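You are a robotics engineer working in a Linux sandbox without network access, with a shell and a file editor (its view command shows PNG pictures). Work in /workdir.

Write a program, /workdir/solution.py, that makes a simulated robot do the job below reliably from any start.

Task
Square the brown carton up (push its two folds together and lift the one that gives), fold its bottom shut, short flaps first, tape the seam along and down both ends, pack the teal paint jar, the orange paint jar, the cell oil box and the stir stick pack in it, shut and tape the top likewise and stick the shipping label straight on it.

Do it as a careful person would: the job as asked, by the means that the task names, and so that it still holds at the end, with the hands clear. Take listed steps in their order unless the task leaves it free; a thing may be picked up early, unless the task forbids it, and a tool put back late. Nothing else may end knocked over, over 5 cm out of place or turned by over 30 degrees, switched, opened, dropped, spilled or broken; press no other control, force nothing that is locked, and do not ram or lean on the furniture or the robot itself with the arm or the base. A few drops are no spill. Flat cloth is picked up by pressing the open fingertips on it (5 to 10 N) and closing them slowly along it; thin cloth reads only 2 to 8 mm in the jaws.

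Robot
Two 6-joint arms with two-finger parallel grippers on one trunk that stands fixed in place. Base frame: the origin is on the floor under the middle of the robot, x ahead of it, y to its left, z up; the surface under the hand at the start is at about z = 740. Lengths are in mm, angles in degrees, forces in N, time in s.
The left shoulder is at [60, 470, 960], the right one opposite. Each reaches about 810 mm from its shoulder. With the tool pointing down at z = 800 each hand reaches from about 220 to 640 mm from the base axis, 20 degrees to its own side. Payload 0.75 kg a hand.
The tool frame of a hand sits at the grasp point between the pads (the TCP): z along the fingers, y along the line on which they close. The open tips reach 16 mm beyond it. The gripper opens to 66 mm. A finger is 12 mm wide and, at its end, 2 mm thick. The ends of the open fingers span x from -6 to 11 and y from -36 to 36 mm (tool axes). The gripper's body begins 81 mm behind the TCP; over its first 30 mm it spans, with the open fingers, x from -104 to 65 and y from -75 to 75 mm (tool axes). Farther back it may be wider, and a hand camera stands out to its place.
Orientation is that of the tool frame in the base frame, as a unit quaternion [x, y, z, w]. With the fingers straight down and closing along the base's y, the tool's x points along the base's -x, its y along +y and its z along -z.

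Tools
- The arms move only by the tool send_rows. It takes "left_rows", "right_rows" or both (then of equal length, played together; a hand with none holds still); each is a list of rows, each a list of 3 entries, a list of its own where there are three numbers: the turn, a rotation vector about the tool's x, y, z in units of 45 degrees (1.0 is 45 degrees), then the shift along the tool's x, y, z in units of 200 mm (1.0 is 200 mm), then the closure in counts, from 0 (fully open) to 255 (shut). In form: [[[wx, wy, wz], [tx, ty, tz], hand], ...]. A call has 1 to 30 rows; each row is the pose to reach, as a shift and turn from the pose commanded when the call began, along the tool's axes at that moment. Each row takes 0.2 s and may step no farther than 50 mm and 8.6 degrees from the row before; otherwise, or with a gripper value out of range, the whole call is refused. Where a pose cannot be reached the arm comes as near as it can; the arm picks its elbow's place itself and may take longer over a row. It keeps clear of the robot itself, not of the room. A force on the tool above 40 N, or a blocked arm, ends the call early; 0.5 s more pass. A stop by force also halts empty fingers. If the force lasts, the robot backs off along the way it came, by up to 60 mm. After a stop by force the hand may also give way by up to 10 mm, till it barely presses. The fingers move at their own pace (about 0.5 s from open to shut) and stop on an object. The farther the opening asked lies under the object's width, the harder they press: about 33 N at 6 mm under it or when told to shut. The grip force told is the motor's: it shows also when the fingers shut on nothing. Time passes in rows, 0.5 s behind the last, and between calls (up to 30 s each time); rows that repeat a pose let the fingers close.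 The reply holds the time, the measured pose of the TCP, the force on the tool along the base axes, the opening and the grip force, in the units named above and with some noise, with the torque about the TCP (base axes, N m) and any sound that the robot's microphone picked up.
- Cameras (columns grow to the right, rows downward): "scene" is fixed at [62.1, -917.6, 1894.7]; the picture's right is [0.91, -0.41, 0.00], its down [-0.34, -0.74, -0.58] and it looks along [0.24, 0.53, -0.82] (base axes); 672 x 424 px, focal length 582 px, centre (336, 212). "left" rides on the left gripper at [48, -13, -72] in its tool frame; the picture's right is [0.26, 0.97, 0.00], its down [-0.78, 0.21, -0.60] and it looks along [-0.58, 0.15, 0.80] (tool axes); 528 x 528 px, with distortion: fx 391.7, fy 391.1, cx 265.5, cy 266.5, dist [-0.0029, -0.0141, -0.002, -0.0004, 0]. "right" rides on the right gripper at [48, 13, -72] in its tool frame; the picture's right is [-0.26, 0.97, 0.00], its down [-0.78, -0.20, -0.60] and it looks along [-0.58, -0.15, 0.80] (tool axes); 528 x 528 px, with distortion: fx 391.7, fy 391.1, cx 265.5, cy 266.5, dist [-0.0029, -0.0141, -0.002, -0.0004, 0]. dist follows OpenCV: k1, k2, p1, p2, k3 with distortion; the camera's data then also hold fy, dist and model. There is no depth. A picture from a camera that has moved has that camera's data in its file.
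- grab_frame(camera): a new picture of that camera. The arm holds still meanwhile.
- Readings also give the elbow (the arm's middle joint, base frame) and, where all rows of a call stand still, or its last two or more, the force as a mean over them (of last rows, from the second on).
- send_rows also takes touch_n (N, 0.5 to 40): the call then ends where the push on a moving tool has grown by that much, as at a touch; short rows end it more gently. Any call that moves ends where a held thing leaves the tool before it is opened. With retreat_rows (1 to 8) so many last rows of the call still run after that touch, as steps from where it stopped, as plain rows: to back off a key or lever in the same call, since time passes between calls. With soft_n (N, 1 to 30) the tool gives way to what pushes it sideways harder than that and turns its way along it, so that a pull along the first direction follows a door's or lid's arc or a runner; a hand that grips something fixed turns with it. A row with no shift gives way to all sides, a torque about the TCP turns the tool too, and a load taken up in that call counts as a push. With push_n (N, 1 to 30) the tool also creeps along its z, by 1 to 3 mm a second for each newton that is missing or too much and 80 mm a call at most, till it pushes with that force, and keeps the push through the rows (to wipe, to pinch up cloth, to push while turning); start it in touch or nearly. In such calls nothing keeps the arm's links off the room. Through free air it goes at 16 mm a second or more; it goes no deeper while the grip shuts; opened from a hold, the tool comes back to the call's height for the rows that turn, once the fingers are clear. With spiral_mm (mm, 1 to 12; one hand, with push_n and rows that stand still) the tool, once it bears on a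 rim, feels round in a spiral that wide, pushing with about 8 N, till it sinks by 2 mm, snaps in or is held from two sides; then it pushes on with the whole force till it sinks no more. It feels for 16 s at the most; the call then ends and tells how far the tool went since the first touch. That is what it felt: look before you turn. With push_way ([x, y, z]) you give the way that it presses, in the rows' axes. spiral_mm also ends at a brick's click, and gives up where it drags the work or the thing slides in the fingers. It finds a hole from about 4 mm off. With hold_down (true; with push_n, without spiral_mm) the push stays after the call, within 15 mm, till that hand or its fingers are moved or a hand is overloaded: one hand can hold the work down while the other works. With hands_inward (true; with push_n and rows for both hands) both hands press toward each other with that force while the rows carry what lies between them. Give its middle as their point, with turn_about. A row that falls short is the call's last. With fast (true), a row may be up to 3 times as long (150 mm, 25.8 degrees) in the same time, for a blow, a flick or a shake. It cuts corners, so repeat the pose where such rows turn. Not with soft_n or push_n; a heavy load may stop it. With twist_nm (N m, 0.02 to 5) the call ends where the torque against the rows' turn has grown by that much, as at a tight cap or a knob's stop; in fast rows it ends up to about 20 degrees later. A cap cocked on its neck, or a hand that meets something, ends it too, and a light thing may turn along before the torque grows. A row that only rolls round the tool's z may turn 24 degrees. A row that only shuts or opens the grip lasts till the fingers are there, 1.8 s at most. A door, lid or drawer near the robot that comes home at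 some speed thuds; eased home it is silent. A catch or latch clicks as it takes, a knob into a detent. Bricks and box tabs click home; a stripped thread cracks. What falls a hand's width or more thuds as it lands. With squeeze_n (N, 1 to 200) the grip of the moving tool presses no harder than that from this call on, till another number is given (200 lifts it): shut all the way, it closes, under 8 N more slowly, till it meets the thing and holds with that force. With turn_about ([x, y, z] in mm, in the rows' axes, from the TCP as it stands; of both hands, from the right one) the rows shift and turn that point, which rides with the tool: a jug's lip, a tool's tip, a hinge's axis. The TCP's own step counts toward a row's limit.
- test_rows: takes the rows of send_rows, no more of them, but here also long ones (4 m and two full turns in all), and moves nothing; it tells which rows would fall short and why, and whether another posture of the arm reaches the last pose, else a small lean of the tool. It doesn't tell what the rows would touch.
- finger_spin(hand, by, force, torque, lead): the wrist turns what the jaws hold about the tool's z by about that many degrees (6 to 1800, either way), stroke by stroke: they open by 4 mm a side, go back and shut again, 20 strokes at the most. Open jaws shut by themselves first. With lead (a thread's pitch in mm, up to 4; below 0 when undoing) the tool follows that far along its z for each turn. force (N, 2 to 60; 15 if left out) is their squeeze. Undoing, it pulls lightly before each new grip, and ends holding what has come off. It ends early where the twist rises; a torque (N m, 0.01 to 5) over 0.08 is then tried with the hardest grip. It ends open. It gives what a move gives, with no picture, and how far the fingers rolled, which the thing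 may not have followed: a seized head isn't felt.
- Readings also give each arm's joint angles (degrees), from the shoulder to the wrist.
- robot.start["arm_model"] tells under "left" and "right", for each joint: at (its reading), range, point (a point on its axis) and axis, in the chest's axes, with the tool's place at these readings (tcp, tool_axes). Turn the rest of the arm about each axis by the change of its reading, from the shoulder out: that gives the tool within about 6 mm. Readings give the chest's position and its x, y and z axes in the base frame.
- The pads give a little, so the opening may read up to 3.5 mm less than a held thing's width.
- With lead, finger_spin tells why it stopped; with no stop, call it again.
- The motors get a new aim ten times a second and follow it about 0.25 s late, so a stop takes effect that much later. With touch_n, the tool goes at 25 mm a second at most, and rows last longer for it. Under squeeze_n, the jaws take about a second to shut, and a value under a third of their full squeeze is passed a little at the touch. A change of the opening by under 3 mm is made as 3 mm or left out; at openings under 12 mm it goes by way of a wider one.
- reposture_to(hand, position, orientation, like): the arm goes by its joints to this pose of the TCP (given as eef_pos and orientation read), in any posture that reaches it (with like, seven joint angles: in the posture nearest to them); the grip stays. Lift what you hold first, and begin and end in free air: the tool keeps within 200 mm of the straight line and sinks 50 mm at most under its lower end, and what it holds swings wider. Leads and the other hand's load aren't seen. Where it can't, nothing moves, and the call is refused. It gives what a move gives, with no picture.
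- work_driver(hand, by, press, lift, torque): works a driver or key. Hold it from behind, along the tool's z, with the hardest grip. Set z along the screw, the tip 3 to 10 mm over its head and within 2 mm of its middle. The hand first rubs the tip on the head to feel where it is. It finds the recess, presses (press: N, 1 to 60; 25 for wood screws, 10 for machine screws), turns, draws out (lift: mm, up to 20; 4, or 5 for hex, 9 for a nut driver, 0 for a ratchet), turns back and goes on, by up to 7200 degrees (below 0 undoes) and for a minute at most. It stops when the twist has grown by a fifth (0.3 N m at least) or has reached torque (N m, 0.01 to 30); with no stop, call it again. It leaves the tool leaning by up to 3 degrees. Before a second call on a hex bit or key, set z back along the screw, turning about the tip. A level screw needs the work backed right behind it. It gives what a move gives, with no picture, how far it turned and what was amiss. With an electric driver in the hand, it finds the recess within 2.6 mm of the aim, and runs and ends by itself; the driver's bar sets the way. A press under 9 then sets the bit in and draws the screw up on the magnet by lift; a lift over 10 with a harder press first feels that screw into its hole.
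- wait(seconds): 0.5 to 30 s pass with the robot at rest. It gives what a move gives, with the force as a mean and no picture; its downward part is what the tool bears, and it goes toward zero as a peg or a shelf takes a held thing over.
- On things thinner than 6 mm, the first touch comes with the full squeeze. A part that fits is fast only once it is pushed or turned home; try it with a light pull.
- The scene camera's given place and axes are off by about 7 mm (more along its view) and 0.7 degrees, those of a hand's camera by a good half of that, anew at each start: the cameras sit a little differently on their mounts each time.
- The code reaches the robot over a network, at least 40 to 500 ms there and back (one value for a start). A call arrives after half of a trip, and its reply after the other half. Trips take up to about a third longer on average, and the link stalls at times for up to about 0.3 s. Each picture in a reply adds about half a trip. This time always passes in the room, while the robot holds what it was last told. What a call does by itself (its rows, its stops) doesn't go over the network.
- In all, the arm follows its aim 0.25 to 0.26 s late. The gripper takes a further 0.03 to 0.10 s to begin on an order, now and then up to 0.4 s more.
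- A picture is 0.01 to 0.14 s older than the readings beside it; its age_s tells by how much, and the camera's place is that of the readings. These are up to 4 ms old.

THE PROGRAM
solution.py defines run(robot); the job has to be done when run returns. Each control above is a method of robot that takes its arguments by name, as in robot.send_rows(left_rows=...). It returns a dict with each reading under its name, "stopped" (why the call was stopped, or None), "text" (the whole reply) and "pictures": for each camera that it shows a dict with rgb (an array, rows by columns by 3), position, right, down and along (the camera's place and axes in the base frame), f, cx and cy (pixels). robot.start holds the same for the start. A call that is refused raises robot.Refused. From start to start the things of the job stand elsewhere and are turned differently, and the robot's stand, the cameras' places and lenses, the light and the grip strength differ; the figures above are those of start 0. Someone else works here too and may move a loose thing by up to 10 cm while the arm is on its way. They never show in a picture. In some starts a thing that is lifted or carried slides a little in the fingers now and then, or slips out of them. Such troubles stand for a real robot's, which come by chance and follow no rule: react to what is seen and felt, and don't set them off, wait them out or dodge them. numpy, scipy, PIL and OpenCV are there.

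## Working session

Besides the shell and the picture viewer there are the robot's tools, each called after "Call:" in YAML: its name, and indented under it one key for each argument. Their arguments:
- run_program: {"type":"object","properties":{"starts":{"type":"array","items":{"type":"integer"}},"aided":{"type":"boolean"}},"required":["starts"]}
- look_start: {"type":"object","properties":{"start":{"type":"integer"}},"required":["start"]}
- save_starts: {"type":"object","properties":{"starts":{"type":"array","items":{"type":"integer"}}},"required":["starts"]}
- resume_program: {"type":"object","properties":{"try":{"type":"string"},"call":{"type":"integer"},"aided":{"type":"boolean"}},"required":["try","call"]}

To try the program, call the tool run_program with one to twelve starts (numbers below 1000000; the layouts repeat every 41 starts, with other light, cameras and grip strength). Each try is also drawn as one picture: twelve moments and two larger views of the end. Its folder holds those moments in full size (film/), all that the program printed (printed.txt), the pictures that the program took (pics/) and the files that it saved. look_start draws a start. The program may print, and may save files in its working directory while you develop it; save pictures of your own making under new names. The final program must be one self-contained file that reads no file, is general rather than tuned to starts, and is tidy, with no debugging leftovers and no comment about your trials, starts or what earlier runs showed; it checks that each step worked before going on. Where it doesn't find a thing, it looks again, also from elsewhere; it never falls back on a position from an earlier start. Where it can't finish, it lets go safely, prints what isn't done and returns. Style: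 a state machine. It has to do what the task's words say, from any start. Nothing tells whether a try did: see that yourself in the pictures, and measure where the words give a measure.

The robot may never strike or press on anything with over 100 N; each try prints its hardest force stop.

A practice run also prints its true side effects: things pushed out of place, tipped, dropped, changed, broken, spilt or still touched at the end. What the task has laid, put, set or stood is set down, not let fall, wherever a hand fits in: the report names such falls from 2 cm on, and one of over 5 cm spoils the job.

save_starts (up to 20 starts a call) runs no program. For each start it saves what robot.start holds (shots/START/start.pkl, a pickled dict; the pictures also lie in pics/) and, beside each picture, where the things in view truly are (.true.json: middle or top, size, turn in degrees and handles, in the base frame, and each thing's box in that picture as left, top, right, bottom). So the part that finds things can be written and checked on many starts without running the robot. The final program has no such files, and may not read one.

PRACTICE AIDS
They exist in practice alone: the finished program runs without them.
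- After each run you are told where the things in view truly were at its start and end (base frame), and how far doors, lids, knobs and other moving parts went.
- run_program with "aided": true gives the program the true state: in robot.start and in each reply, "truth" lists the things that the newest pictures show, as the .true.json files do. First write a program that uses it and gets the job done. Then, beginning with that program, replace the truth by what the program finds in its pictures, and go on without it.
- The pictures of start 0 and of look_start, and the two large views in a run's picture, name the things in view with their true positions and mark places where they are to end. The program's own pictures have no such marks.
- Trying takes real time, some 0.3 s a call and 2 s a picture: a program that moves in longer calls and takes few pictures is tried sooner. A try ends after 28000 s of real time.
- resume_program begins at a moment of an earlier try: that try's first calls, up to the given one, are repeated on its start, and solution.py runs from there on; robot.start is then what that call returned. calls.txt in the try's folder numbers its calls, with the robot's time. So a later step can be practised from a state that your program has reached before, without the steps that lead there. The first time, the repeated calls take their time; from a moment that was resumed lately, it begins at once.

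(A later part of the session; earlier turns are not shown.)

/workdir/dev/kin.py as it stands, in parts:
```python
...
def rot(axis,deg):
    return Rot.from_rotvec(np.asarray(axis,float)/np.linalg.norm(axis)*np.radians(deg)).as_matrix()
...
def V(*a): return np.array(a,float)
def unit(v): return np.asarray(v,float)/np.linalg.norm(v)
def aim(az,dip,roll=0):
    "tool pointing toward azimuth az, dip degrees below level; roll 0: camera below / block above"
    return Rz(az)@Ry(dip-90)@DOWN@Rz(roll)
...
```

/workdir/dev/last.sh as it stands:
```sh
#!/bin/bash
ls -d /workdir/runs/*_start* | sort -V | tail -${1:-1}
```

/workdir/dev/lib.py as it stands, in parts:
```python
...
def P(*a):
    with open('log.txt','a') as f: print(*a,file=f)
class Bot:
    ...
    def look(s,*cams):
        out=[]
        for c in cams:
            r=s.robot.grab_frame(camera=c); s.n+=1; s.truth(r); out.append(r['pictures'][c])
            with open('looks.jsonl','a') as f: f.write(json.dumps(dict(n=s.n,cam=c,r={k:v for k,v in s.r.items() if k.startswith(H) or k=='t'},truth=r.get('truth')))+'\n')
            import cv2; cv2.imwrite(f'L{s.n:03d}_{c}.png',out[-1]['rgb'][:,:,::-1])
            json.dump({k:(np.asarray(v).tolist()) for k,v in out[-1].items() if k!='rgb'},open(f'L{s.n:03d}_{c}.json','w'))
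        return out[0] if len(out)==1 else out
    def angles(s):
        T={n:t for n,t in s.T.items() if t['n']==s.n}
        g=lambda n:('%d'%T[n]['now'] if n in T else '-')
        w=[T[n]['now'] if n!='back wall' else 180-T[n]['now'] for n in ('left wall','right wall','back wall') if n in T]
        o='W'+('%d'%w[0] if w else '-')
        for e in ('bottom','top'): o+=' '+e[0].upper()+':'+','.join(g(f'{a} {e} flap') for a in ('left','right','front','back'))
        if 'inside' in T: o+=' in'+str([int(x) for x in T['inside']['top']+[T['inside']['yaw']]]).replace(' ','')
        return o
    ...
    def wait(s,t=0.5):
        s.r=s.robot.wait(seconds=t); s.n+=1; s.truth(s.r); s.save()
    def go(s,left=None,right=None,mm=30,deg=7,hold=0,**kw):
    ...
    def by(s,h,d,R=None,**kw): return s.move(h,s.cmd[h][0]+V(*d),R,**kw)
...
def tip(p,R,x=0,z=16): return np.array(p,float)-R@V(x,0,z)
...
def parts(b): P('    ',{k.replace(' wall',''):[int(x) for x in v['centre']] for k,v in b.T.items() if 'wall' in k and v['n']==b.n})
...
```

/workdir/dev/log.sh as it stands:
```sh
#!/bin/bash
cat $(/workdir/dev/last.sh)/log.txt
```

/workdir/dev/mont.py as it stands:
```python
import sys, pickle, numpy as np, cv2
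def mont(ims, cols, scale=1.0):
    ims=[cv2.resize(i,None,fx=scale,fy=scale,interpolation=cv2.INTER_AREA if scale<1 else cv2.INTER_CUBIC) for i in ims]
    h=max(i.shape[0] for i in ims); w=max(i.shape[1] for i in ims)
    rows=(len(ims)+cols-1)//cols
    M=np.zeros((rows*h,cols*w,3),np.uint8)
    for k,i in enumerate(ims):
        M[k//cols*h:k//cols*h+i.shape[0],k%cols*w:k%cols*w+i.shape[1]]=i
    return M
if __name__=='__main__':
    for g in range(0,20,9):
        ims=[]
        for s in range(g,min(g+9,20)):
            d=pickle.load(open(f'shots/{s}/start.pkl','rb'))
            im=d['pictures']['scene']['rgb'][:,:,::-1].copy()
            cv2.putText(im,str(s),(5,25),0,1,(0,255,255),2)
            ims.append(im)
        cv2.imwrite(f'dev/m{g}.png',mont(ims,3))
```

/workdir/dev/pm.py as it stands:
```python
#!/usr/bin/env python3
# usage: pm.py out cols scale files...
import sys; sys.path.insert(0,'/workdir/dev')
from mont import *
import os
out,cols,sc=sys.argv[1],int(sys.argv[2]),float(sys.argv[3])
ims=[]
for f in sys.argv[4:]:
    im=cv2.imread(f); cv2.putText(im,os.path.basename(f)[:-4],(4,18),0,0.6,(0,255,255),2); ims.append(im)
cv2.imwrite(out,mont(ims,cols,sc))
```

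```bash
cd /workdir
cat >> dev/lib.py <<'E'
def flap(b,name):
    "pivot, direction along wall (outward of the tube end), inward normal of a flap"
    t=b.T[name+' flap']; pv=V(*t['pivot']); ax=unit(V(*t['axis'])); d=V(*t['centre'])-pv; d=unit(d-ax*(d@ax))
    d0=rot(ax,-t['now'])@d
    return pv,d0,np.cross(ax,d0),ax
E
cat > solution.py <<'E'
import sys; sys.path.insert(0,'/workdir/dev')
from lib import *
def run(robot):
    b=Bot(robot); X=V(1,0,0); Y=V(0,1,0)
    b.by('right',(0,0,-16),mm=6); b.look('scene'); parts(b)
    pv,d,n,ax=flap(b,'left bottom'); P('!',pv,d,n,ax)
    RL=aim(-80,42)
    def T(a,r=42):
        t=np.radians(a); return tip(pv+r*(np.cos(t)*d+np.sin(t)*n)-4*(np.cos(t)*n-np.sin(t)*d),RL),RL
    b.go(left=[(T(0)[0]+Y*60,RL),T(-15)],mm=15)
    for th in (30,60,90,110,125):
        b.go(left=[T(a) for a in np.arange(0,th+1,5)],mm=15)
        if th in(90,125): b.look('scene')
        b.go(left=[T(a) for a in np.arange(th,-1,-15)],mm=25); b.wait(2); P('rest',th,b.angles())
    b.look('scene')
E
dev/dry.py 031_start7 61
```

```text
DRY OK
! [353. -30. 921.] [-0.  0.  1.] [-0.1 -1.   0. ] [ 1.  -0.1  0. ]
```

Call:
resume_program:
  try: "031_start7"
  call: 61
  aided: true

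```text
start 7: the program ran to its end; ended at 182 s after 21 calls; force stops 0; side effects: kit box back bottom is still touched; picture: runs/032_start7/film.png
truly, at the start (base frame, mm): brown carton middle [393.0, -88.0, 742.0], turned -87.0 degrees; teal paint jar middle [440.0, 258.0, 769.0], turned -91.0 degrees; brown carton inside top [349.0, -90.0, 818.0], turned -87.0 degrees; orange paint jar middle [438.0, 158.0, 769.0], turned -91.0 degrees; cell oil box middle [341.0, 275.0, 766.0], turned -91.0 degrees; stir stick pack middle [339.0, 172.0, 761.0], turned -91.0 degrees; shipping label middle [576.0, 122.0, 815.0], turned -91.0 degrees; order board middle [384.0, 209.0, 744.0], turned -91.0 degrees; brown carton left bottom flap middle [307.0, -62.0, 748.0], turned to 0.0 degrees (shut 90.0, open 0.0); brown carton front bottom flap middle [305.0, -92.0, 742.0], turned to 0.0 degrees (shut 90.0, open 0.0); brown carton left wall middle [392.0, -58.0, 748.0], turned to 2.0 degrees (shut 90.0, open 0.0); brown carton back bottom flap middle [312.0, -242.0, 751.0], turned to 0.0 degrees (shut 90.0, open 0.0); brown carton back wall middle [401.0, -238.0, 751.0], turned to 178.0 degrees (shut 90.0, open 0.0); brown carton left top flap middle [477.0, -53.0, 748.0], turned to 0.0 degrees (shut 90.0, open 0.0); brown carton front top flap middle [482.0, -83.0, 742.0], turned to 0.0 degrees (shut 90.0, open 0.0); brown carton right bottom flap middle [318.0, -272.0, 744.0], turned to -0.0 degrees (shut 90.0, open 0.0)
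truly, at the end (base frame, mm): brown carton middle [281.0, -126.0, 868.0], turned -89.0 degrees; teal paint jar middle [440.0, 258.0, 769.0], turned -91.0 degrees; brown carton inside top [358.0, -124.0, 912.0], turned -89.0 degrees; orange paint jar middle [439.0, 158.0, 769.0], turned -91.0 degrees; cell oil box middle [341.0, 275.0, 766.0], turned -91.0 degrees; stir stick pack middle [339.0, 172.0, 761.0], turned -91.0 degrees; shipping label middle [576.0, 122.0, 815.0], turned -91.0 degrees; brown carton left bottom flap middle [356.0, -29.0, 952.0], turned to 1.5 degrees (shut 90.0, open 0.0); brown carton back bottom flap middle [438.0, -144.0, 955.0], turned to -5.2 degrees (shut 90.0, open 0.0); brown carton left wall middle [356.0, -28.0, 867.0], turned to 81.8 degrees (shut 90.0, open 0.0); brown carton back wall middle [434.0, -144.0, 866.0], turned to 98.2 degrees (shut 90.0, open 0.0); brown carton right bottom flap middle [360.0, -242.0, 952.0], turned to -0.0 degrees (shut 90.0, open 0.0); brown carton front bottom flap middle [282.0, -126.0, 956.0], turned to 0.4 degrees (shut 90.0, open 0.0); brown carton right wall middle [360.0, -242.0, 867.0], turned to 81.8 degrees (shut 90.0, open 0.0); brown carton left top flap middle [355.0, -27.0, 782.0], turned to -1.3 degrees (shut 90.0, open 0.0); brown carton back top flap middle [433.0, -144.0, 778.0], turned to 0.3 degrees (shut 90.0, open 0.0)
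truly, parts that move: brown carton left bottom flap turns from 90 (shut) to 0 (open) degrees: 0 at the start, 0 to 2.8 on the way, 1.5 at the end; brown carton front bottom flap turns from 90 (shut) to 0 (open) degrees: 0 at the start, 0 to 0.4 on the way, 0.4 at the end; brown carton left wall turns from 90 (shut) to 0 (open) degrees: 2 at the start, 2 to 135 on the way, 81.8 at the end; brown carton back bottom flap turns from 90 (shut) to 0 (open) degrees: 0 at the start, -7.1 to 0 on the way, -5.2 at the end; brown carton back wall turns from 90 (shut) to 0 (open) degrees: 178 at the start, 45 to 178 on the way, 98.2 at the end; brown carton left top flap turns from 90 (shut) to 0 (open) degrees: 0 at the start, -1.4 to 0 on the way, -1.3 at the end; brown carton front top flap turns from 90 (shut) to 0 (open) degrees: 0 at the start, 0 to 1.4 on the way, 1 at the end; brown carton right bottom flap turns from 90 (shut) to 0 (open) degrees: -0 at the start, -0 to -0 on the way, -0 at the end
```

```bash
cd /workdir; rm -f /tmp/m.png; dev/log.sh ; R=$(dev/last.sh); python3 dev/pm.py /tmp/m.png 2 0.7 $R/L*.png
```

```text
resumed from /workdir/runs/031_start7/states.pkl 61 dist 0.9
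#62 r p[ 443 -141  983] e[ 3 -1  4] F[11  5 12] g2 W81 B:0,0,0,-5 T:-1,-,-,- in[358,-123,911,-89] 
     {'left': [356, -27, 867], 'back': [434, -144, 866], 'right': [360, -241, 867]}
! [356. -27. 914.] [ 0. -0.  1.] [-0.1 -1.  -0. ] [ 1.  -0.1 -0. ]
#64 l p[355   1 964] e[-1  2  0] F[-5  7  0] g0 W81 B:0,0,0,-5 T:-1,-,-,0 in[358,-123,911,-89] 
#65 l p[354 -28 961] e[ 2  5 -2] F[-6  9 -1] g0 W89 B:2,0,0,-5 T:-1,-,-,0 in[357,-144,912,-89] 
#66 l p[357 -14 957] e[  3  -3 -10] F[ 8 -9 -2] g0 W81 B:1,0,0,-5 T:-1,-,-,0 in[358,-124,912,-89] 
rest 30 W81 B:1,0,0,-5 T:-1,-,-,0 in[358,-124,912,-89]
#68 l p[350 -43 948] e[ 1  7 -2] F[-6 10  0] g0 W102 B:2,0,0,-5 T:-1,-,1,0 
#69 l p[354 -13 958] e[ 0 -1 -9] F[ 8 -9 -2] g0 W81 B:1,0,0,-5 T:-1,-,-,0 in[358,-124,912,-89] 
rest 60 W81 B:1,0,0,-5 T:-1,-,-,0 in[358,-124,912,-89]
#71 l p[350 -54 928] e[2 3 0] F[-4  7  2] g0 W112 B:2,0,0,-5 T:-1,-,1,0 
#73 l p[356 -14 957] e[  1  -2 -10] F[  7 -10  -2] g0 W81 B:1,0,0,-5 T:-1,-,-,0 in[358,-124,912,-89] 
rest 90 W81 B:1,0,0,-5 T:-1,-,-,0 in[358,-124,912,-89]
#75 l p[351 -55 919] e[3 1 5] F[2 0 3] g0 W114 B:1,0,0,-5 T:-1,-,1,0 
#76 l p[355 -18 958] e[ 1 -2 -9] F[  7 -10  -2] g0 W81 B:1,0,0,-5 T:-1,-,-,0 in[358,-124,912,-89] 
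rest 110 W81 B:1,0,0,-5 T:-1,-,-,0 in[358,-124,912,-89]
#78 l p[350 -55 916] e[ 1 -3 12] F[ 2 -1  8] g0 W113 B:1,0,0,-5 T:-1,-,1,1 
#80 l p[354 -17 958] e[-1 -2 -9] F[ 6 -9 -2] g0 W81 B:1,0,0,-5 T:-1,-,-,0 in[358,-124,912,-89] 
rest 125 W81 B:1,0,0,-5 T:-1,-,-,0 in[358,-124,912,-89]
```

View /tmp/m.png

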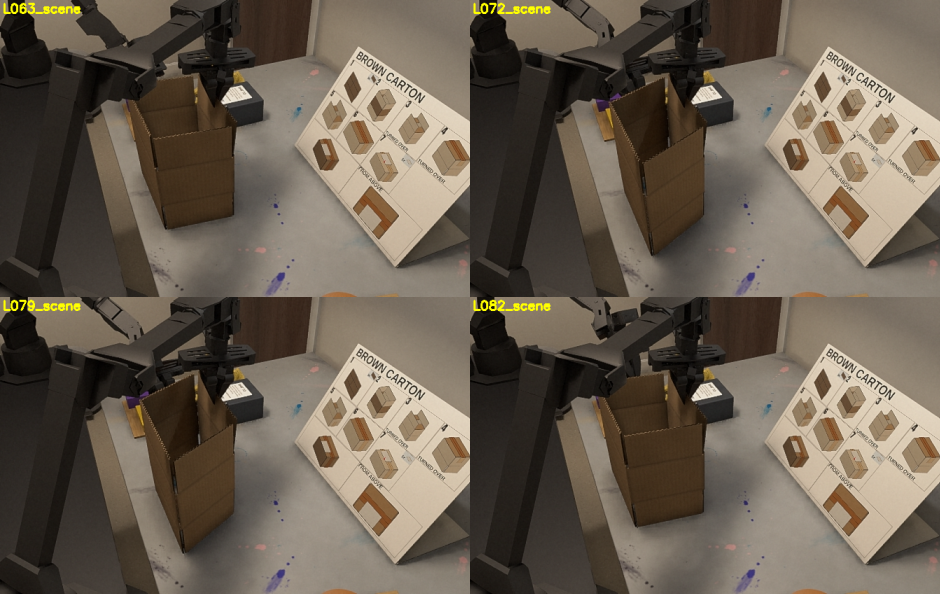

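```bash
cd /workdir; ls; ls dev runs | head -80; cat dev/kin.py; cat dev/lib.py
```

```text
dev
pics
runs
shots
solution.py
start0
dev:
__pycache__
a.png
b.png
cam.py
dry.py
fitk.py
id.py
kin.py
last.sh
layouts.py
lib.py
log.sh
m0.png
m18.png
m2.py
m25.png
m9.png
mont.py
pm.py
tab.py

runs:
002_start1
005_start0
006_start7
007_start7
008_start7
009_start7
010_start7
011_start7
012_start7
013_start7
014_start7
015_start31
015_start7
016_start7
017_start7
018_start7
019_start0
020_start0
021_start0
022_start0
023_start0
024_start0
025_start7
026_start7
027_start7
028_start7
029_start7
030_start7
031_start7
032_start7
import numpy as np
from scipy.spatial.transform import Rotation as Rot
def rot(axis,deg):
    return Rot.from_rotvec(np.asarray(axis,float)/np.linalg.norm(axis)*np.radians(deg)).as_matrix()
def Rx(a):
    c,s=np.cos(np.radians(a)),np.sin(np.radians(a)); return np.array([[1,0,0],[0,c,-s],[0,s,c]])
def Ry(a):
    c,s=np.cos(np.radians(a)),np.sin(np.radians(a)); return np.array([[c,0,s],[0,1,0],[-s,0,c]])
def Rz(a):
    c,s=np.cos(np.radians(a)),np.sin(np.radians(a)); return np.array([[c,-s,0],[s,c,0],[0,0,1]])
DOWN=np.diag([-1.,1,-1])
UP=np.array([0,0,1.])
def V(*a): return np.array(a,float)
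def unit(v): return np.asarray(v,float)/np.linalg.norm(v)
def aim(az,dip,roll=0):
    "tool pointing toward azimuth az, dip degrees below level; roll 0: camera below / block above"
    return Rz(az)@Ry(dip-90)@DOWN@Rz(roll)
def frame(z,x=None,y=None):
    z=unit(z)
    if x is not None:
        x=unit(x-z*(z@x)); return np.c_[x,np.cross(z,x),z]
    y=unit(y-z*(z@y)); return np.c_[np.cross(y,z),y,z]
SH={'left':V(60,470,960),'right':V(60,-470,960)}
SG={'left':-1,'right':1}
L1,L2,L3,OFF=305.94,300.,199.9,11.31
LO=V(-175,-104,2,-175,-105,-175); HI=V(175,70,178,175,126,175)
T0=Ry(-90)@DOWN
def chain(h,q):
    s=SG[h]
    A=Rz(s*q[0]); B=A@Ry(q[1]); e=SH[h]+B@V(60,0,300)
    C=B@Ry(q[2]-90); w=e+C@V(L2,0,0)
    D=C@Rx(s*q[3]); E=D@Ry(q[4]); F=E@Rx(s*q[5])
    return e,w,w+F@V(L3,0,0),F@T0,(A,B,C,D,E,F)
def fk(h,q):
    c=chain(h,q); return c[2],c[3]
def ik(h,p,R):
    s=SG[h]; w=p-L3*R[:,2]-SH[h]
    r=np.hypot(w[0],w[1]); d=np.linalg.norm(w)
    c=(d*d-L1*L1-L2*L2)/(2*L1*L2)
    if abs(c)>1: return []
    bend=np.degrees(np.arccos(c))
    el=np.degrees(np.arctan2(w[2],r)+np.arctan2(L2*np.sin(np.radians(bend)),L1+L2*c))
    q1=s*np.degrees(np.arctan2(w[1],w[0])); q2=90-OFF-el; q3=bend+OFF
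    M=(Rz(s*q1)@Ry(q2+q3-90)).T@R@T0.T
    out=[]
    for sg in (1,-1):
        q5=sg*np.degrees(np.arccos(np.clip(M[0,0],-1,1)))
        q4=np.degrees(np.arctan2(sg*M[1,0],-sg*M[2,0])); q6=np.degrees(np.arctan2(sg*M[0,1],sg*M[0,2]))
        q=V(q1,q2,q3,s*q4,q5,s*q6)
        if (q>=LO).all() and (q<=HI).all(): out.append(q)
    return out
def jac(h,q):
    e,w,p,R,(A,B,C,D,E,F)=chain(h,q); s=SG[h]
    ax=[s*UP,A[:,1],A[:,1],s*C[:,0],D[:,1],s*E[:,0]]; pt=[SH[h],SH[h],e,w,w,w]
    return np.array([np.r_[np.cross(a,(p-o)/1000),a] for a,o in zip(ax,pt)]).T
def q6(j): return np.delete(np.array(j,float),2)
if __name__=='__main__':
    import pickle
    for s in (0,5,27):
        d=pickle.load(open(f'/workdir/shots/{s}/start.pkl','rb'))
        for h in SH:
            q=q6(d[h+'_joint angles']); p,R=fk(h,q); Rm=Rot.from_quat(d[h+'_orientation']).as_matrix()
            print(h,(p-d[h+'_eef_pos']).round(1),Rot.from_matrix(R@Rm.T).as_rotvec(degrees=True).round(2),[x.round(1) for x in ik(h,np.array(d[h+'_eef_pos']),Rm)],q)
    print(fk('right',V(24.6,-2.6,107.5,-12.5,52.8,30.2)),Rot.from_quat([0,0.976,0.002,0.216]).as_matrix())
import numpy as np, pickle, glob, os, json
from kin import *
np.set_printoptions(precision=1,suppress=True,linewidth=200)
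H=('left','right')
def rv(R): return Rot.from_matrix(R).as_rotvec(degrees=True)
def mat(v): return Rot.from_rotvec(v,degrees=True).as_matrix()
def key(r): return (r.get('t'),tuple(r['left_eef_pos']),tuple(r['right_eef_pos']))
def P(*a):
    with open('log.txt','a') as f: print(*a,file=f)
class Bot:
    def __init__(s,robot):
        s.robot=robot; r=s.r=robot.start; s.n=0; s.mem={}; s.T={}; s.log={}; s.verbose=True
        s.cmd={h:s.pose(h) for h in H}; s.g={h:0 for h in H}
        if r['t']>0:
            best=(1e9,None,None); k0=key(r)
            for f in sorted(glob.glob('/workdir/runs/*/states.pkl'),reverse=True)[:60]:
                try: L=pickle.load(open(f,'rb'))
                except Exception: continue
                for k,v in L.items():
                    d=abs(k[0]-k0[0])*2+np.abs(V(*k[1],*k[2])-V(*k0[1],*k0[2])).sum()
                    if d<best[0]-1e-6: best=(d,f,v)
            s.cmd,s.g,s.mem,s.n,s.T=pickle.loads(best[2]); P('resumed from',best[1],s.n,'dist %.1f'%best[0])
        s.truth(r)
    def truth(s,r):
        for t in r.get('truth') or []:
            t['n']=s.n; s.T[t['name'].replace('brown carton ','')]=t
    def save(s):
        with open('moves.jsonl','a') as f: f.write(json.dumps(dict(n=s.n,cmd={h:[s.cmd[h][0].tolist(),s.cmd[h][1].tolist()] for h in H},r={k:v for k,v in s.r.items() if k.startswith(H) or k in('t','stopped','truth')}))+'\n')
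        s.log[key(s.r)]=pickle.dumps((s.cmd,s.g,s.mem,s.n,s.T)); pickle.dump(s.log,open('states.pkl','wb'))
    def pose(s,h): return np.array(s.r[h+'_eef_pos'],float),Rot.from_quat(s.r[h+'_orientation']).as_matrix()
    def q(s,h): return q6(s.r[h+'_joint angles'])
    def F(s,h): return np.array(s.r[h+'_ft_force'])
    def look(s,*cams):
        out=[]
        for c in cams:
            r=s.robot.grab_frame(camera=c); s.n+=1; s.truth(r); out.append(r['pictures'][c])
            with open('looks.jsonl','a') as f: f.write(json.dumps(dict(n=s.n,cam=c,r={k:v for k,v in s.r.items() if k.startswith(H) or k=='t'},truth=r.get('truth')))+'\n')
            import cv2; cv2.imwrite(f'L{s.n:03d}_{c}.png',out[-1]['rgb'][:,:,::-1])
            json.dump({k:(np.asarray(v).tolist()) for k,v in out[-1].items() if k!='rgb'},open(f'L{s.n:03d}_{c}.json','w'))
        return out[0] if len(out)==1 else out
    def angles(s):
        T={n:t for n,t in s.T.items() if t['n']==s.n}
        g=lambda n:('%d'%T[n]['now'] if n in T else '-')
        w=[T[n]['now'] if n!='back wall' else 180-T[n]['now'] for n in ('left wall','right wall','back wall') if n in T]
        o='W'+('%d'%w[0] if w else '-')
        for e in ('bottom','top'): o+=' '+e[0].upper()+':'+','.join(g(f'{a} {e} flap') for a in ('left','right','front','back'))
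        if 'inside' in T: o+=' in'+str([int(x) for x in T['inside']['top']+[T['inside']['yaw']]]).replace(' ','')
        return o
    def report(s,hands):
        if not s.verbose: return
        r=s.r
        for h in hands:
            p,R=s.pose(h)
            P(f"#{s.n} {h[0]} p{p.round().astype(int)} e{(p-s.cmd[h][0]).round().astype(int)} F{s.F(h).round().astype(int)} g{r[h+'_finger_gap']:.0f}",s.angles(), (r['stopped'] or '')[:70])
        extra={k:v for k,v in r.items() if not k.startswith(('left_','right_','left joints','right joints','chest','stop')) and k not in('stopped','text','t','truth','pictures')}
        if extra: P('    ',extra)
    def wait(s,t=0.5):
        s.r=s.robot.wait(seconds=t); s.n+=1; s.truth(s.r); s.save()
    def go(s,left=None,right=None,mm=30,deg=7,hold=0,**kw):
        "left/right: list of waypoints (p,R[,grip]); equal counts; None entries keep"
        W={h:w for h,w in (('left',left),('right',right)) if w is not None}
        W={h:([w] if isinstance(w,tuple) else w) for h,w in W.items()}
        cur={h:(*s.cmd[h],s.g[h]) for h in W}; seq={h:[] for h in W}
        for i in range(max(len(w) for w in W.values())):
            nxt={}
            for h in W:
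                w=W[h][min(i,len(W[h])-1)]
                nxt[h]=(cur[h][0] if w[0] is None else np.array(w[0],float),cur[h][1] if w[1] is None else w[1],w[2] if len(w)>2 else cur[h][2])
            n=max(1,int(np.ceil(max(max(np.linalg.norm(nxt[h][0]-cur[h][0])/mm,np.linalg.norm(rv(cur[h][1].T@nxt[h][1]))/deg) for h in W)-1e-6)))
            for h in W:
                v=rv(cur[h][1].T@nxt[h][1])
                for k in range(1,n+1): seq[h].append((cur[h][0]+(nxt[h][0]-cur[h][0])*k/n,cur[h][1]@mat(v*k/n),nxt[h][2]))
            cur=nxt
        for h in W: seq[h]+= [seq[h][-1]]*hold
        N=len(seq[h])
        for h in W:
            q=s.q(h); worst=(1e9,)
            for k,(p,R,g) in enumerate(seq[h]):
                sol=ik(h,p,R)
                qn=min(sol,key=lambda x:np.abs(x-q).sum()) if sol else None
                if qn is None or (np.abs(qn-q).max()>60 and abs(q[4])>6): raise RuntimeError(f'{h} row {k}/{N} unreachable from {q} p={p} sol={sol}')
                q=qn
                c=clear(h,q)
                if c[0]<worst[0]: worst=(*c,k,p.round())
            if worst[0]<8: P('!LOW',h,s.n+1,worst)
        for a in range(0,N,30):
            args={}
            for h in W:
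                p0,R0=s.cmd[h]
                args[h+'_rows']=[[(rv(R0.T@R)/45).tolist(),(R0.T@(p-p0)/200).tolist(),int(g)] for p,R,g in seq[h][a:a+30]]
            s.r=s.robot.send_rows(**args,**kw); s.n+=1; s.truth(s.r)
            for h in W:
                p,R,g=seq[h][a:a+30][-1]; s.g[h]=g
                s.cmd[h]=(p,R)
                if s.r['stopped'] or 'push_n' in kw or 'soft_n' in kw:
                    pm,Rm=s.pose(h); s.cmd[h]=(pm,Rm if np.linalg.norm(rv(Rm.T@R))>3 else R)
            s.save(); s.report(W)
            if s.r['stopped']: return False
        return True
    def move(s,h,p=None,R=None,g=None,**kw):
        return s.go(**{h:(p,R,s.g[h] if g is None else g)},**kw)
    def settle(s,**goal):
        s.go(**{h:(s.cmd[h][0]+p-s.pose(h)[0],R@s.pose(h)[1].T@s.cmd[h][1]) for h,(p,R) in goal.items()})
    def reach(s,h,p,R=None,g=None,**kw):
        R=s.cmd[h][1] if R is None else R
        s.move(h,p,R,g,**kw); s.settle(**{h:(np.array(p,float),R)})
    def by(s,h,d,R=None,**kw): return s.move(h,s.cmd[h][0]+V(*d),R,**kw)
    def grip(s,h,g,**kw): return s.go(**{h:(None,None,g)},hold=2,**kw)
    def jpath(s,h,p,R,pick=None):
        q0=min(ik(h,*s.cmd[h]),key=lambda q:np.abs(q-s.q(h)).sum())
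        sol=ik(h,np.array(p,float),R)
        if pick is not None: sol=[q for q in sol if np.sign(q[4])==pick]
        q1=min(sol,key=lambda q:np.abs(q-q0).sum())
        n=int(np.abs(q1-q0).max()/4)+1
        return [fk(h,q0+(q1-q0)*k/n) for k in range(1,n+1)]
    def jmove(s,h,p,R,pick=None,**kw): return s.go(**{h:s.jpath(h,p,R,pick)},**kw)
def cframe(b):
    t=b.T['inside']; y=t['yaw']; u=Rz(y)@V(1,0,0); w=Rz(y)@V(0,1,0)
    c=V(*t['top'])+44.5*w; c[2]=740
    return c,u,w,y
def tip(p,R,x=0,z=16): return np.array(p,float)-R@V(x,0,z)
KJ=V(72,450,370,65,150,20)
def loaded(b,h,p,R,F):
    q=min(ik(h,p,R),key=lambda x:np.abs(x-b.q(h)).sum())
    return fk(h,q+np.degrees(jac(h,q)[:3].T@F/KJ))
CAMP={'left':V(48,-13,-72),'right':V(48,13,-72)}
CAMA={'left':unit(V(-.58,.15,.80)),'right':unit(V(-.58,-.15,.80))}
def campose(h,target,R,dist):
    "TCP pose with orientation R whose camera has target on its axis at dist"
    return V(*target)-R@(CAMP[h]+CAMA[h]*dist),R
def gun(b,h='right'):
    t=b.T['red tape gun']; p,R=b.pose(h)
    hd=V(*t['handles'][0]); c=V(*t['centre'])
    P('   gun n',t['n'],'c',c,'yaw',t['yaw'],'tilt',t['tilt'],'in tool: handle',R.T@(hd-p),'centre',R.T@(c-p),'size',t['size'])
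def attitude(t,e):
    "gun axes for travel azimuth t and handle elevation e"
    t=Rz(t)@V(1,0,0); c,s=np.cos(np.radians(e)),np.sin(np.radians(e))
    return np.c_[-c*t-s*UP,-s*t+c*UP,np.cross(UP,t)]
def gunpose(b,roller,G):
    return V(*roller)-G@b.mem['roller'],G@b.mem['grip']
def takegun(b,hd,y,dip=55,fw=40):
    gx=Rz(y)@V(1,0,0); R=aim(y,dip); p=hd+gx*fw-UP*9
    b.jmove('right',p+UP*110,R); b.look('right')
    b.reach('right',p,R); b.grip('right',255)
    b.mem['roller']=V(236-fw,-35,9); b.mem['grip']=aim(0,dip)
    b.by('right',(0,0,150),mm=15)
def true_roller(b):
    "true roller middle and gun axes from the truth's centre, handle and tilt"
    t=b.T['red tape gun']; hd=V(*t['handles'][0]); c=V(*t['centre']); d=unit(c-hd)
    G0=b.pose('right')[1]@b.mem['grip'].T
    gz=unit(G0[:,2]-d*(d@G0[:,2])); G=frame(gz,d)@Rz(-10.2)
    return hd+G@V(236,-35,0),G
def gunlog(b):
    r,G=true_roller(b); p,R=b.pose('right'); G0=R@b.mem['grip'].T; t=b.T['red tape gun']
    P('     roller',r.round(),'off',(r-p-G0@b.mem['roller']).round(),'turn',rv(G0.T@G).round(1),'tilt',t['tilt'],'age',b.n-t['n'])
def dense(poses,mm=25,deg=6):
    out=[poses[0][:2]]
    for p,R,*_ in poses[1:]:
        p0,R0=out[-1]; v=rv(R0.T@R); n=max(1,int(np.ceil(max(np.linalg.norm(p-p0)/mm,np.linalg.norm(v)/deg))))
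        out+=[(p0+(p-p0)*k/n,R0@mat(v*k/n)) for k in range(1,n+1)]
    return out
def branches(h,poses):
    "[(margin, joint path)] for each wrist branch that can follow the poses"
    D=dense(poses); res=[]
    for q in ik(h,*D[0]):
        Q=[q]
        for p,R in D[1:]:
            s=ik(h,p,R)
            if not s: Q=None; break
            q=min(s,key=lambda x:np.abs(x-Q[-1]).sum())
            if np.abs(q-Q[-1]).max()>45: Q=None; break
            Q.append(q)
        if Q: Q=np.array(Q); res.append((min((Q-LO).min(),(HI-Q).min()),Q))
    return sorted(res,key=lambda r:-r[0])
def qmove(b,h,q1,**kw):
    q0=min(ik(h,*b.cmd[h]),key=lambda q:np.abs(q-b.q(h)).sum()); n=int(np.abs(q1-q0).max()/4)+1
    path=[fk(h,q0+(q1-q0)*k/n) for k in range(1,n+1)]
    P('   qmove',h,q0.round(),q1.round(),'low %.0f'%min(p[2] for p,R in path))
    ok=b.go(**{h:path},**kw)
    if np.abs(b.q(h)-q1).max()>15: P('   WRONG BRANCH',b.q(h))
    return ok
def enter(b,h,*options):
    "joint move to the first pose of the option with the best joint margin"
    c=[(m,i,Q) for i,o in enumerate(options) for m,Q in branches(h,o)]
    if not c: raise RuntimeError(f'{h}: no branch')
    m,i,Q=max(c,key=lambda x:min(x[0],15)-.02*np.abs(x[2][0]-b.q(h)).sum())
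    P('   enter',h,'option',i,'margin %.0f'%m,Q.min(0).round(),Q.max(0).round())
    qmove(b,h,Q[0]); return options[i]
def parts(b): P('    ',{k.replace(' wall',''):[int(x) for x in v['centre']] for k,v in b.T.items() if 'wall' in k and v['n']==b.n})
def showq(h,poses):
    for p,R,*_ in poses: P('!',p.round(),[q.round() for q in ik(h,p,R)])

def corners(x,y,z): return [(a,b,c) for a in x for b in y for c in z]
BODY=np.array(corners((-22,22),(-75,0,75),(-111,-81))+corners((-104,),(-25,25),(-130,-81))+corners((65,),(-28,28),(-111,-81))+corners((-32,32),(-42,42),(-140,-180,-220)),float)
def clear(h,q):
    e,w,p,R,_=chain(h,q)
    pts=np.vstack([p+BODY@R.T,[e+(w-e)*t-UP*32 for t in (0,.5,.75,1)]])
    dx,dz=pts[:,0]-197,pts[:,2]-835
    plat=np.where((dx>0)&(dz>0),np.hypot(dx,dz),np.maximum(dx,dz))
    tab=pts[:,2]-740
    return min((round(plat.min()),'platform'),(round(tab.min()),'table'))
def flap(b,name):
    "pivot, direction along wall (outward of the tube end), inward normal of a flap"
    t=b.T[name+' flap']; pv=V(*t['pivot']); ax=unit(V(*t['axis'])); d=V(*t['centre'])-pv; d=unit(d-ax*(d@ax))
    d0=rot(ax,-t['now'])@d
    return pv,d0,np.cross(ax,d0),ax
```

```bash
cd /workdir; cat solution.py; cat dev/dry.py; cat dev/cam.py; cat dev/log.sh dev/last.sh; cat dev/pm.py
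```

```text
import sys; sys.path.insert(0,'/workdir/dev')
from lib import *
def run(robot):
    b=Bot(robot); X=V(1,0,0); Y=V(0,1,0)
    b.by('right',(0,0,-16),mm=6); b.look('scene'); parts(b)
    pv,d,n,ax=flap(b,'left bottom'); P('!',pv,d,n,ax)
    RL=aim(-80,42)
    def T(a,r=42):
        t=np.radians(a); return tip(pv+r*(np.cos(t)*d+np.sin(t)*n)-4*(np.cos(t)*n-np.sin(t)*d),RL),RL
    b.go(left=[(T(0)[0]+Y*60,RL),T(-15)],mm=15)
    for th in (30,60,90,110,125):
        b.go(left=[T(a) for a in np.arange(0,th+1,5)],mm=15)
        if th in(90,125): b.look('scene')
        b.go(left=[T(a) for a in np.arange(th,-1,-15)],mm=25); b.wait(2); P('rest',th,b.angles())
    b.look('scene')
#!/usr/bin/env python3
# usage: dry.py run_dir call  -- kinematic dry run of solution.py from that moment (or: dry.py START)
import sys,os,json,pickle,runpy,traceback; sys.path.insert(0,'/workdir/dev')
from lib import *
import lib
class Fake:
    class Refused(Exception): pass
    def __init__(s,r):
        s.start=r; s.r=dict(r); s.q={h:q6(r[h+'_joint angles']) for h in H}; s.cmd=None
    def reply(s): s.r=dict(s.r); s.r['t']+=1; s.r['stopped']=None; return s.r
    def send_rows(s,**kw):
        s.r=dict(s.r)
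        for h in H:
            rows=kw.get(h+'_rows')
            if not rows: continue
            p0,R0=s.bot.cmd[h]
            for w,t,g in rows:
                p,R=p0+R0@V(*t)*200,R0@mat(V(*w)*45)
                s.q[h]=min(ik(h,p,R),key=lambda q:np.abs(q-s.q[h]).sum())
            s.r[h+'_eef_pos']=p.tolist(); s.r[h+'_orientation']=Rot.from_matrix(R).as_quat().tolist(); s.r[h+'_joint angles']=np.insert(s.q[h],2,0).tolist()
        return s.reply()
    def wait(s,**kw): return s.reply()
    def grab_frame(s,camera): return dict(pictures={camera:dict(rgb=np.zeros((8,8,3),np.uint8))},truth=s.r.get('truth'))
if len(sys.argv)>2:
    L=[json.loads(l) for l in open(f'/workdir/runs/{sys.argv[1]}/moves.jsonl')]
    r=[l for l in L if l['n']==int(sys.argv[2])][0]['r']
else:
    r=pickle.load(open(f'/workdir/shots/{sys.argv[1]}/start.pkl','rb'))
    r['truth']=[t for c in ('scene','left','right') for t in json.load(open(f'/workdir/shots/{sys.argv[1]}/pics/000_{c}.true.json'))['things']]
os.makedirs('/tmp/dry',exist_ok=True); os.chdir('/tmp/dry'); open('log.txt','w').close()
f=Fake(r); init=Bot.__init__
def init2(s,robot): init(s,robot); f.bot=s
Bot.__init__=init2; Bot.save=lambda s:None
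try: runpy.run_path('/workdir/solution.py')['run'](f); print('DRY OK')
except Exception as e: print('DRY FAIL',traceback.format_exc().split('solution.py')[-1][:200] if 0 else [ (x.lineno,x.line[:60]) for x in traceback.extract_tb(sys.exc_info()[2]) if 'solution' in x.filename],repr(e)[:300])
print(''.join(l for l in open('log.txt') if 'qmove' in l or 'enter' in l or 'WRONG' in l or l.startswith('!')),end='')
import json,numpy as np,cv2
np.set_printoptions(precision=1,suppress=True,linewidth=200)
def load(f):
    c=json.load(open(f.replace('.png','.json'))); c={k:(np.array(v) if isinstance(v,list) else v) for k,v in c.items()}
    c['bgr']=cv2.imread(f); return c
def KD(c): return np.array([[c['f'],0,c['cx']],[0,c.get('fy',c['f']),c['cy']],[0,0,1.]]),np.array(c.get('dist',np.zeros(5)),float)
def ray(c,uv):
    K,D=KD(c); n=cv2.undistortPoints(np.array(uv,float).reshape(-1,1,2),K,D).reshape(-1,2)
    return n[:,:1]*c['right']+n[:,1:]*c['down']+c['along']
def onz(c,uv,z):
    d=ray(c,uv); return c['position']+d*((z-c['position'][2])/d[:,2:])
def proj(c,P):
    K,D=KD(c); X=(np.reshape(P,(-1,3))-c['position'])@np.c_[c['right'],c['down'],c['along']]
    return cv2.projectPoints(X,np.zeros(3),np.zeros(3),K,D)[0].reshape(-1,2)
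def zoom(f,x0,y0,x1,y1,s,gamma=1):
    im=cv2.imread(f)[y0:y1,x0:x1]; im=(255*(im/255.)**gamma).astype(np.uint8)
    return cv2.resize(im,None,fx=s,fy=s,interpolation=cv2.INTER_CUBIC)
def ortho(c,z,x0,x1,y0,y1,s=2,gamma=1,grid=50):
    "top view at height z: x up, y to the left"
    xs=np.arange(x1,x0,-1/s); ys=np.arange(y1,y0,-1/s)
    X,Y=np.meshgrid(xs,ys,indexing='ij'); uv=proj(c,np.c_[X.ravel(),Y.ravel(),np.full(X.size,z)].astype(float)).astype(np.float32).reshape(*X.shape,2)
    im=cv2.remap(c['bgr'],uv[...,0],uv[...,1],cv2.INTER_CUBIC); im=(255*(im/255.)**gamma).astype(np.uint8)
    if grid:
        for x in range(int(np.ceil(x0/grid))*grid,int(x1),grid):
            cv2.line(im,(0,int((x1-x)*s)),(12,int((x1-x)*s)),(0,255,0)); cv2.putText(im,str(x),(12,int((x1-x)*s)+4),0,.4,(0,255,0))
        for y in range(int(np.ceil(y0/grid))*grid,int(y1),grid):
            cv2.line(im,(int((y1-y)*s),0),(int((y1-y)*s),12),(0,255,0)); cv2.putText(im,str(y),(int((y1-y)*s)-15,24),0,.4,(0,255,0))
    return im
#!/bin/bash
cat $(/workdir/dev/last.sh)/log.txt
#!/bin/bash
ls -d /workdir/runs/*_start* | sort -V | tail -${1:-1}
#!/usr/bin/env python3
# usage: pm.py out cols scale files...
import sys; sys.path.insert(0,'/workdir/dev')
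from mont import *
import os
out,cols,sc=sys.argv[1],int(sys.argv[2]),float(sys.argv[3])
ims=[]
for f in sys.argv[4:]:
    im=cv2.imread(f); cv2.putText(im,os.path.basename(f)[:-4],(4,18),0,0.6,(0,255,255),2); ims.append(im)
cv2.imwrite(out,mont(ims,cols,sc))
```

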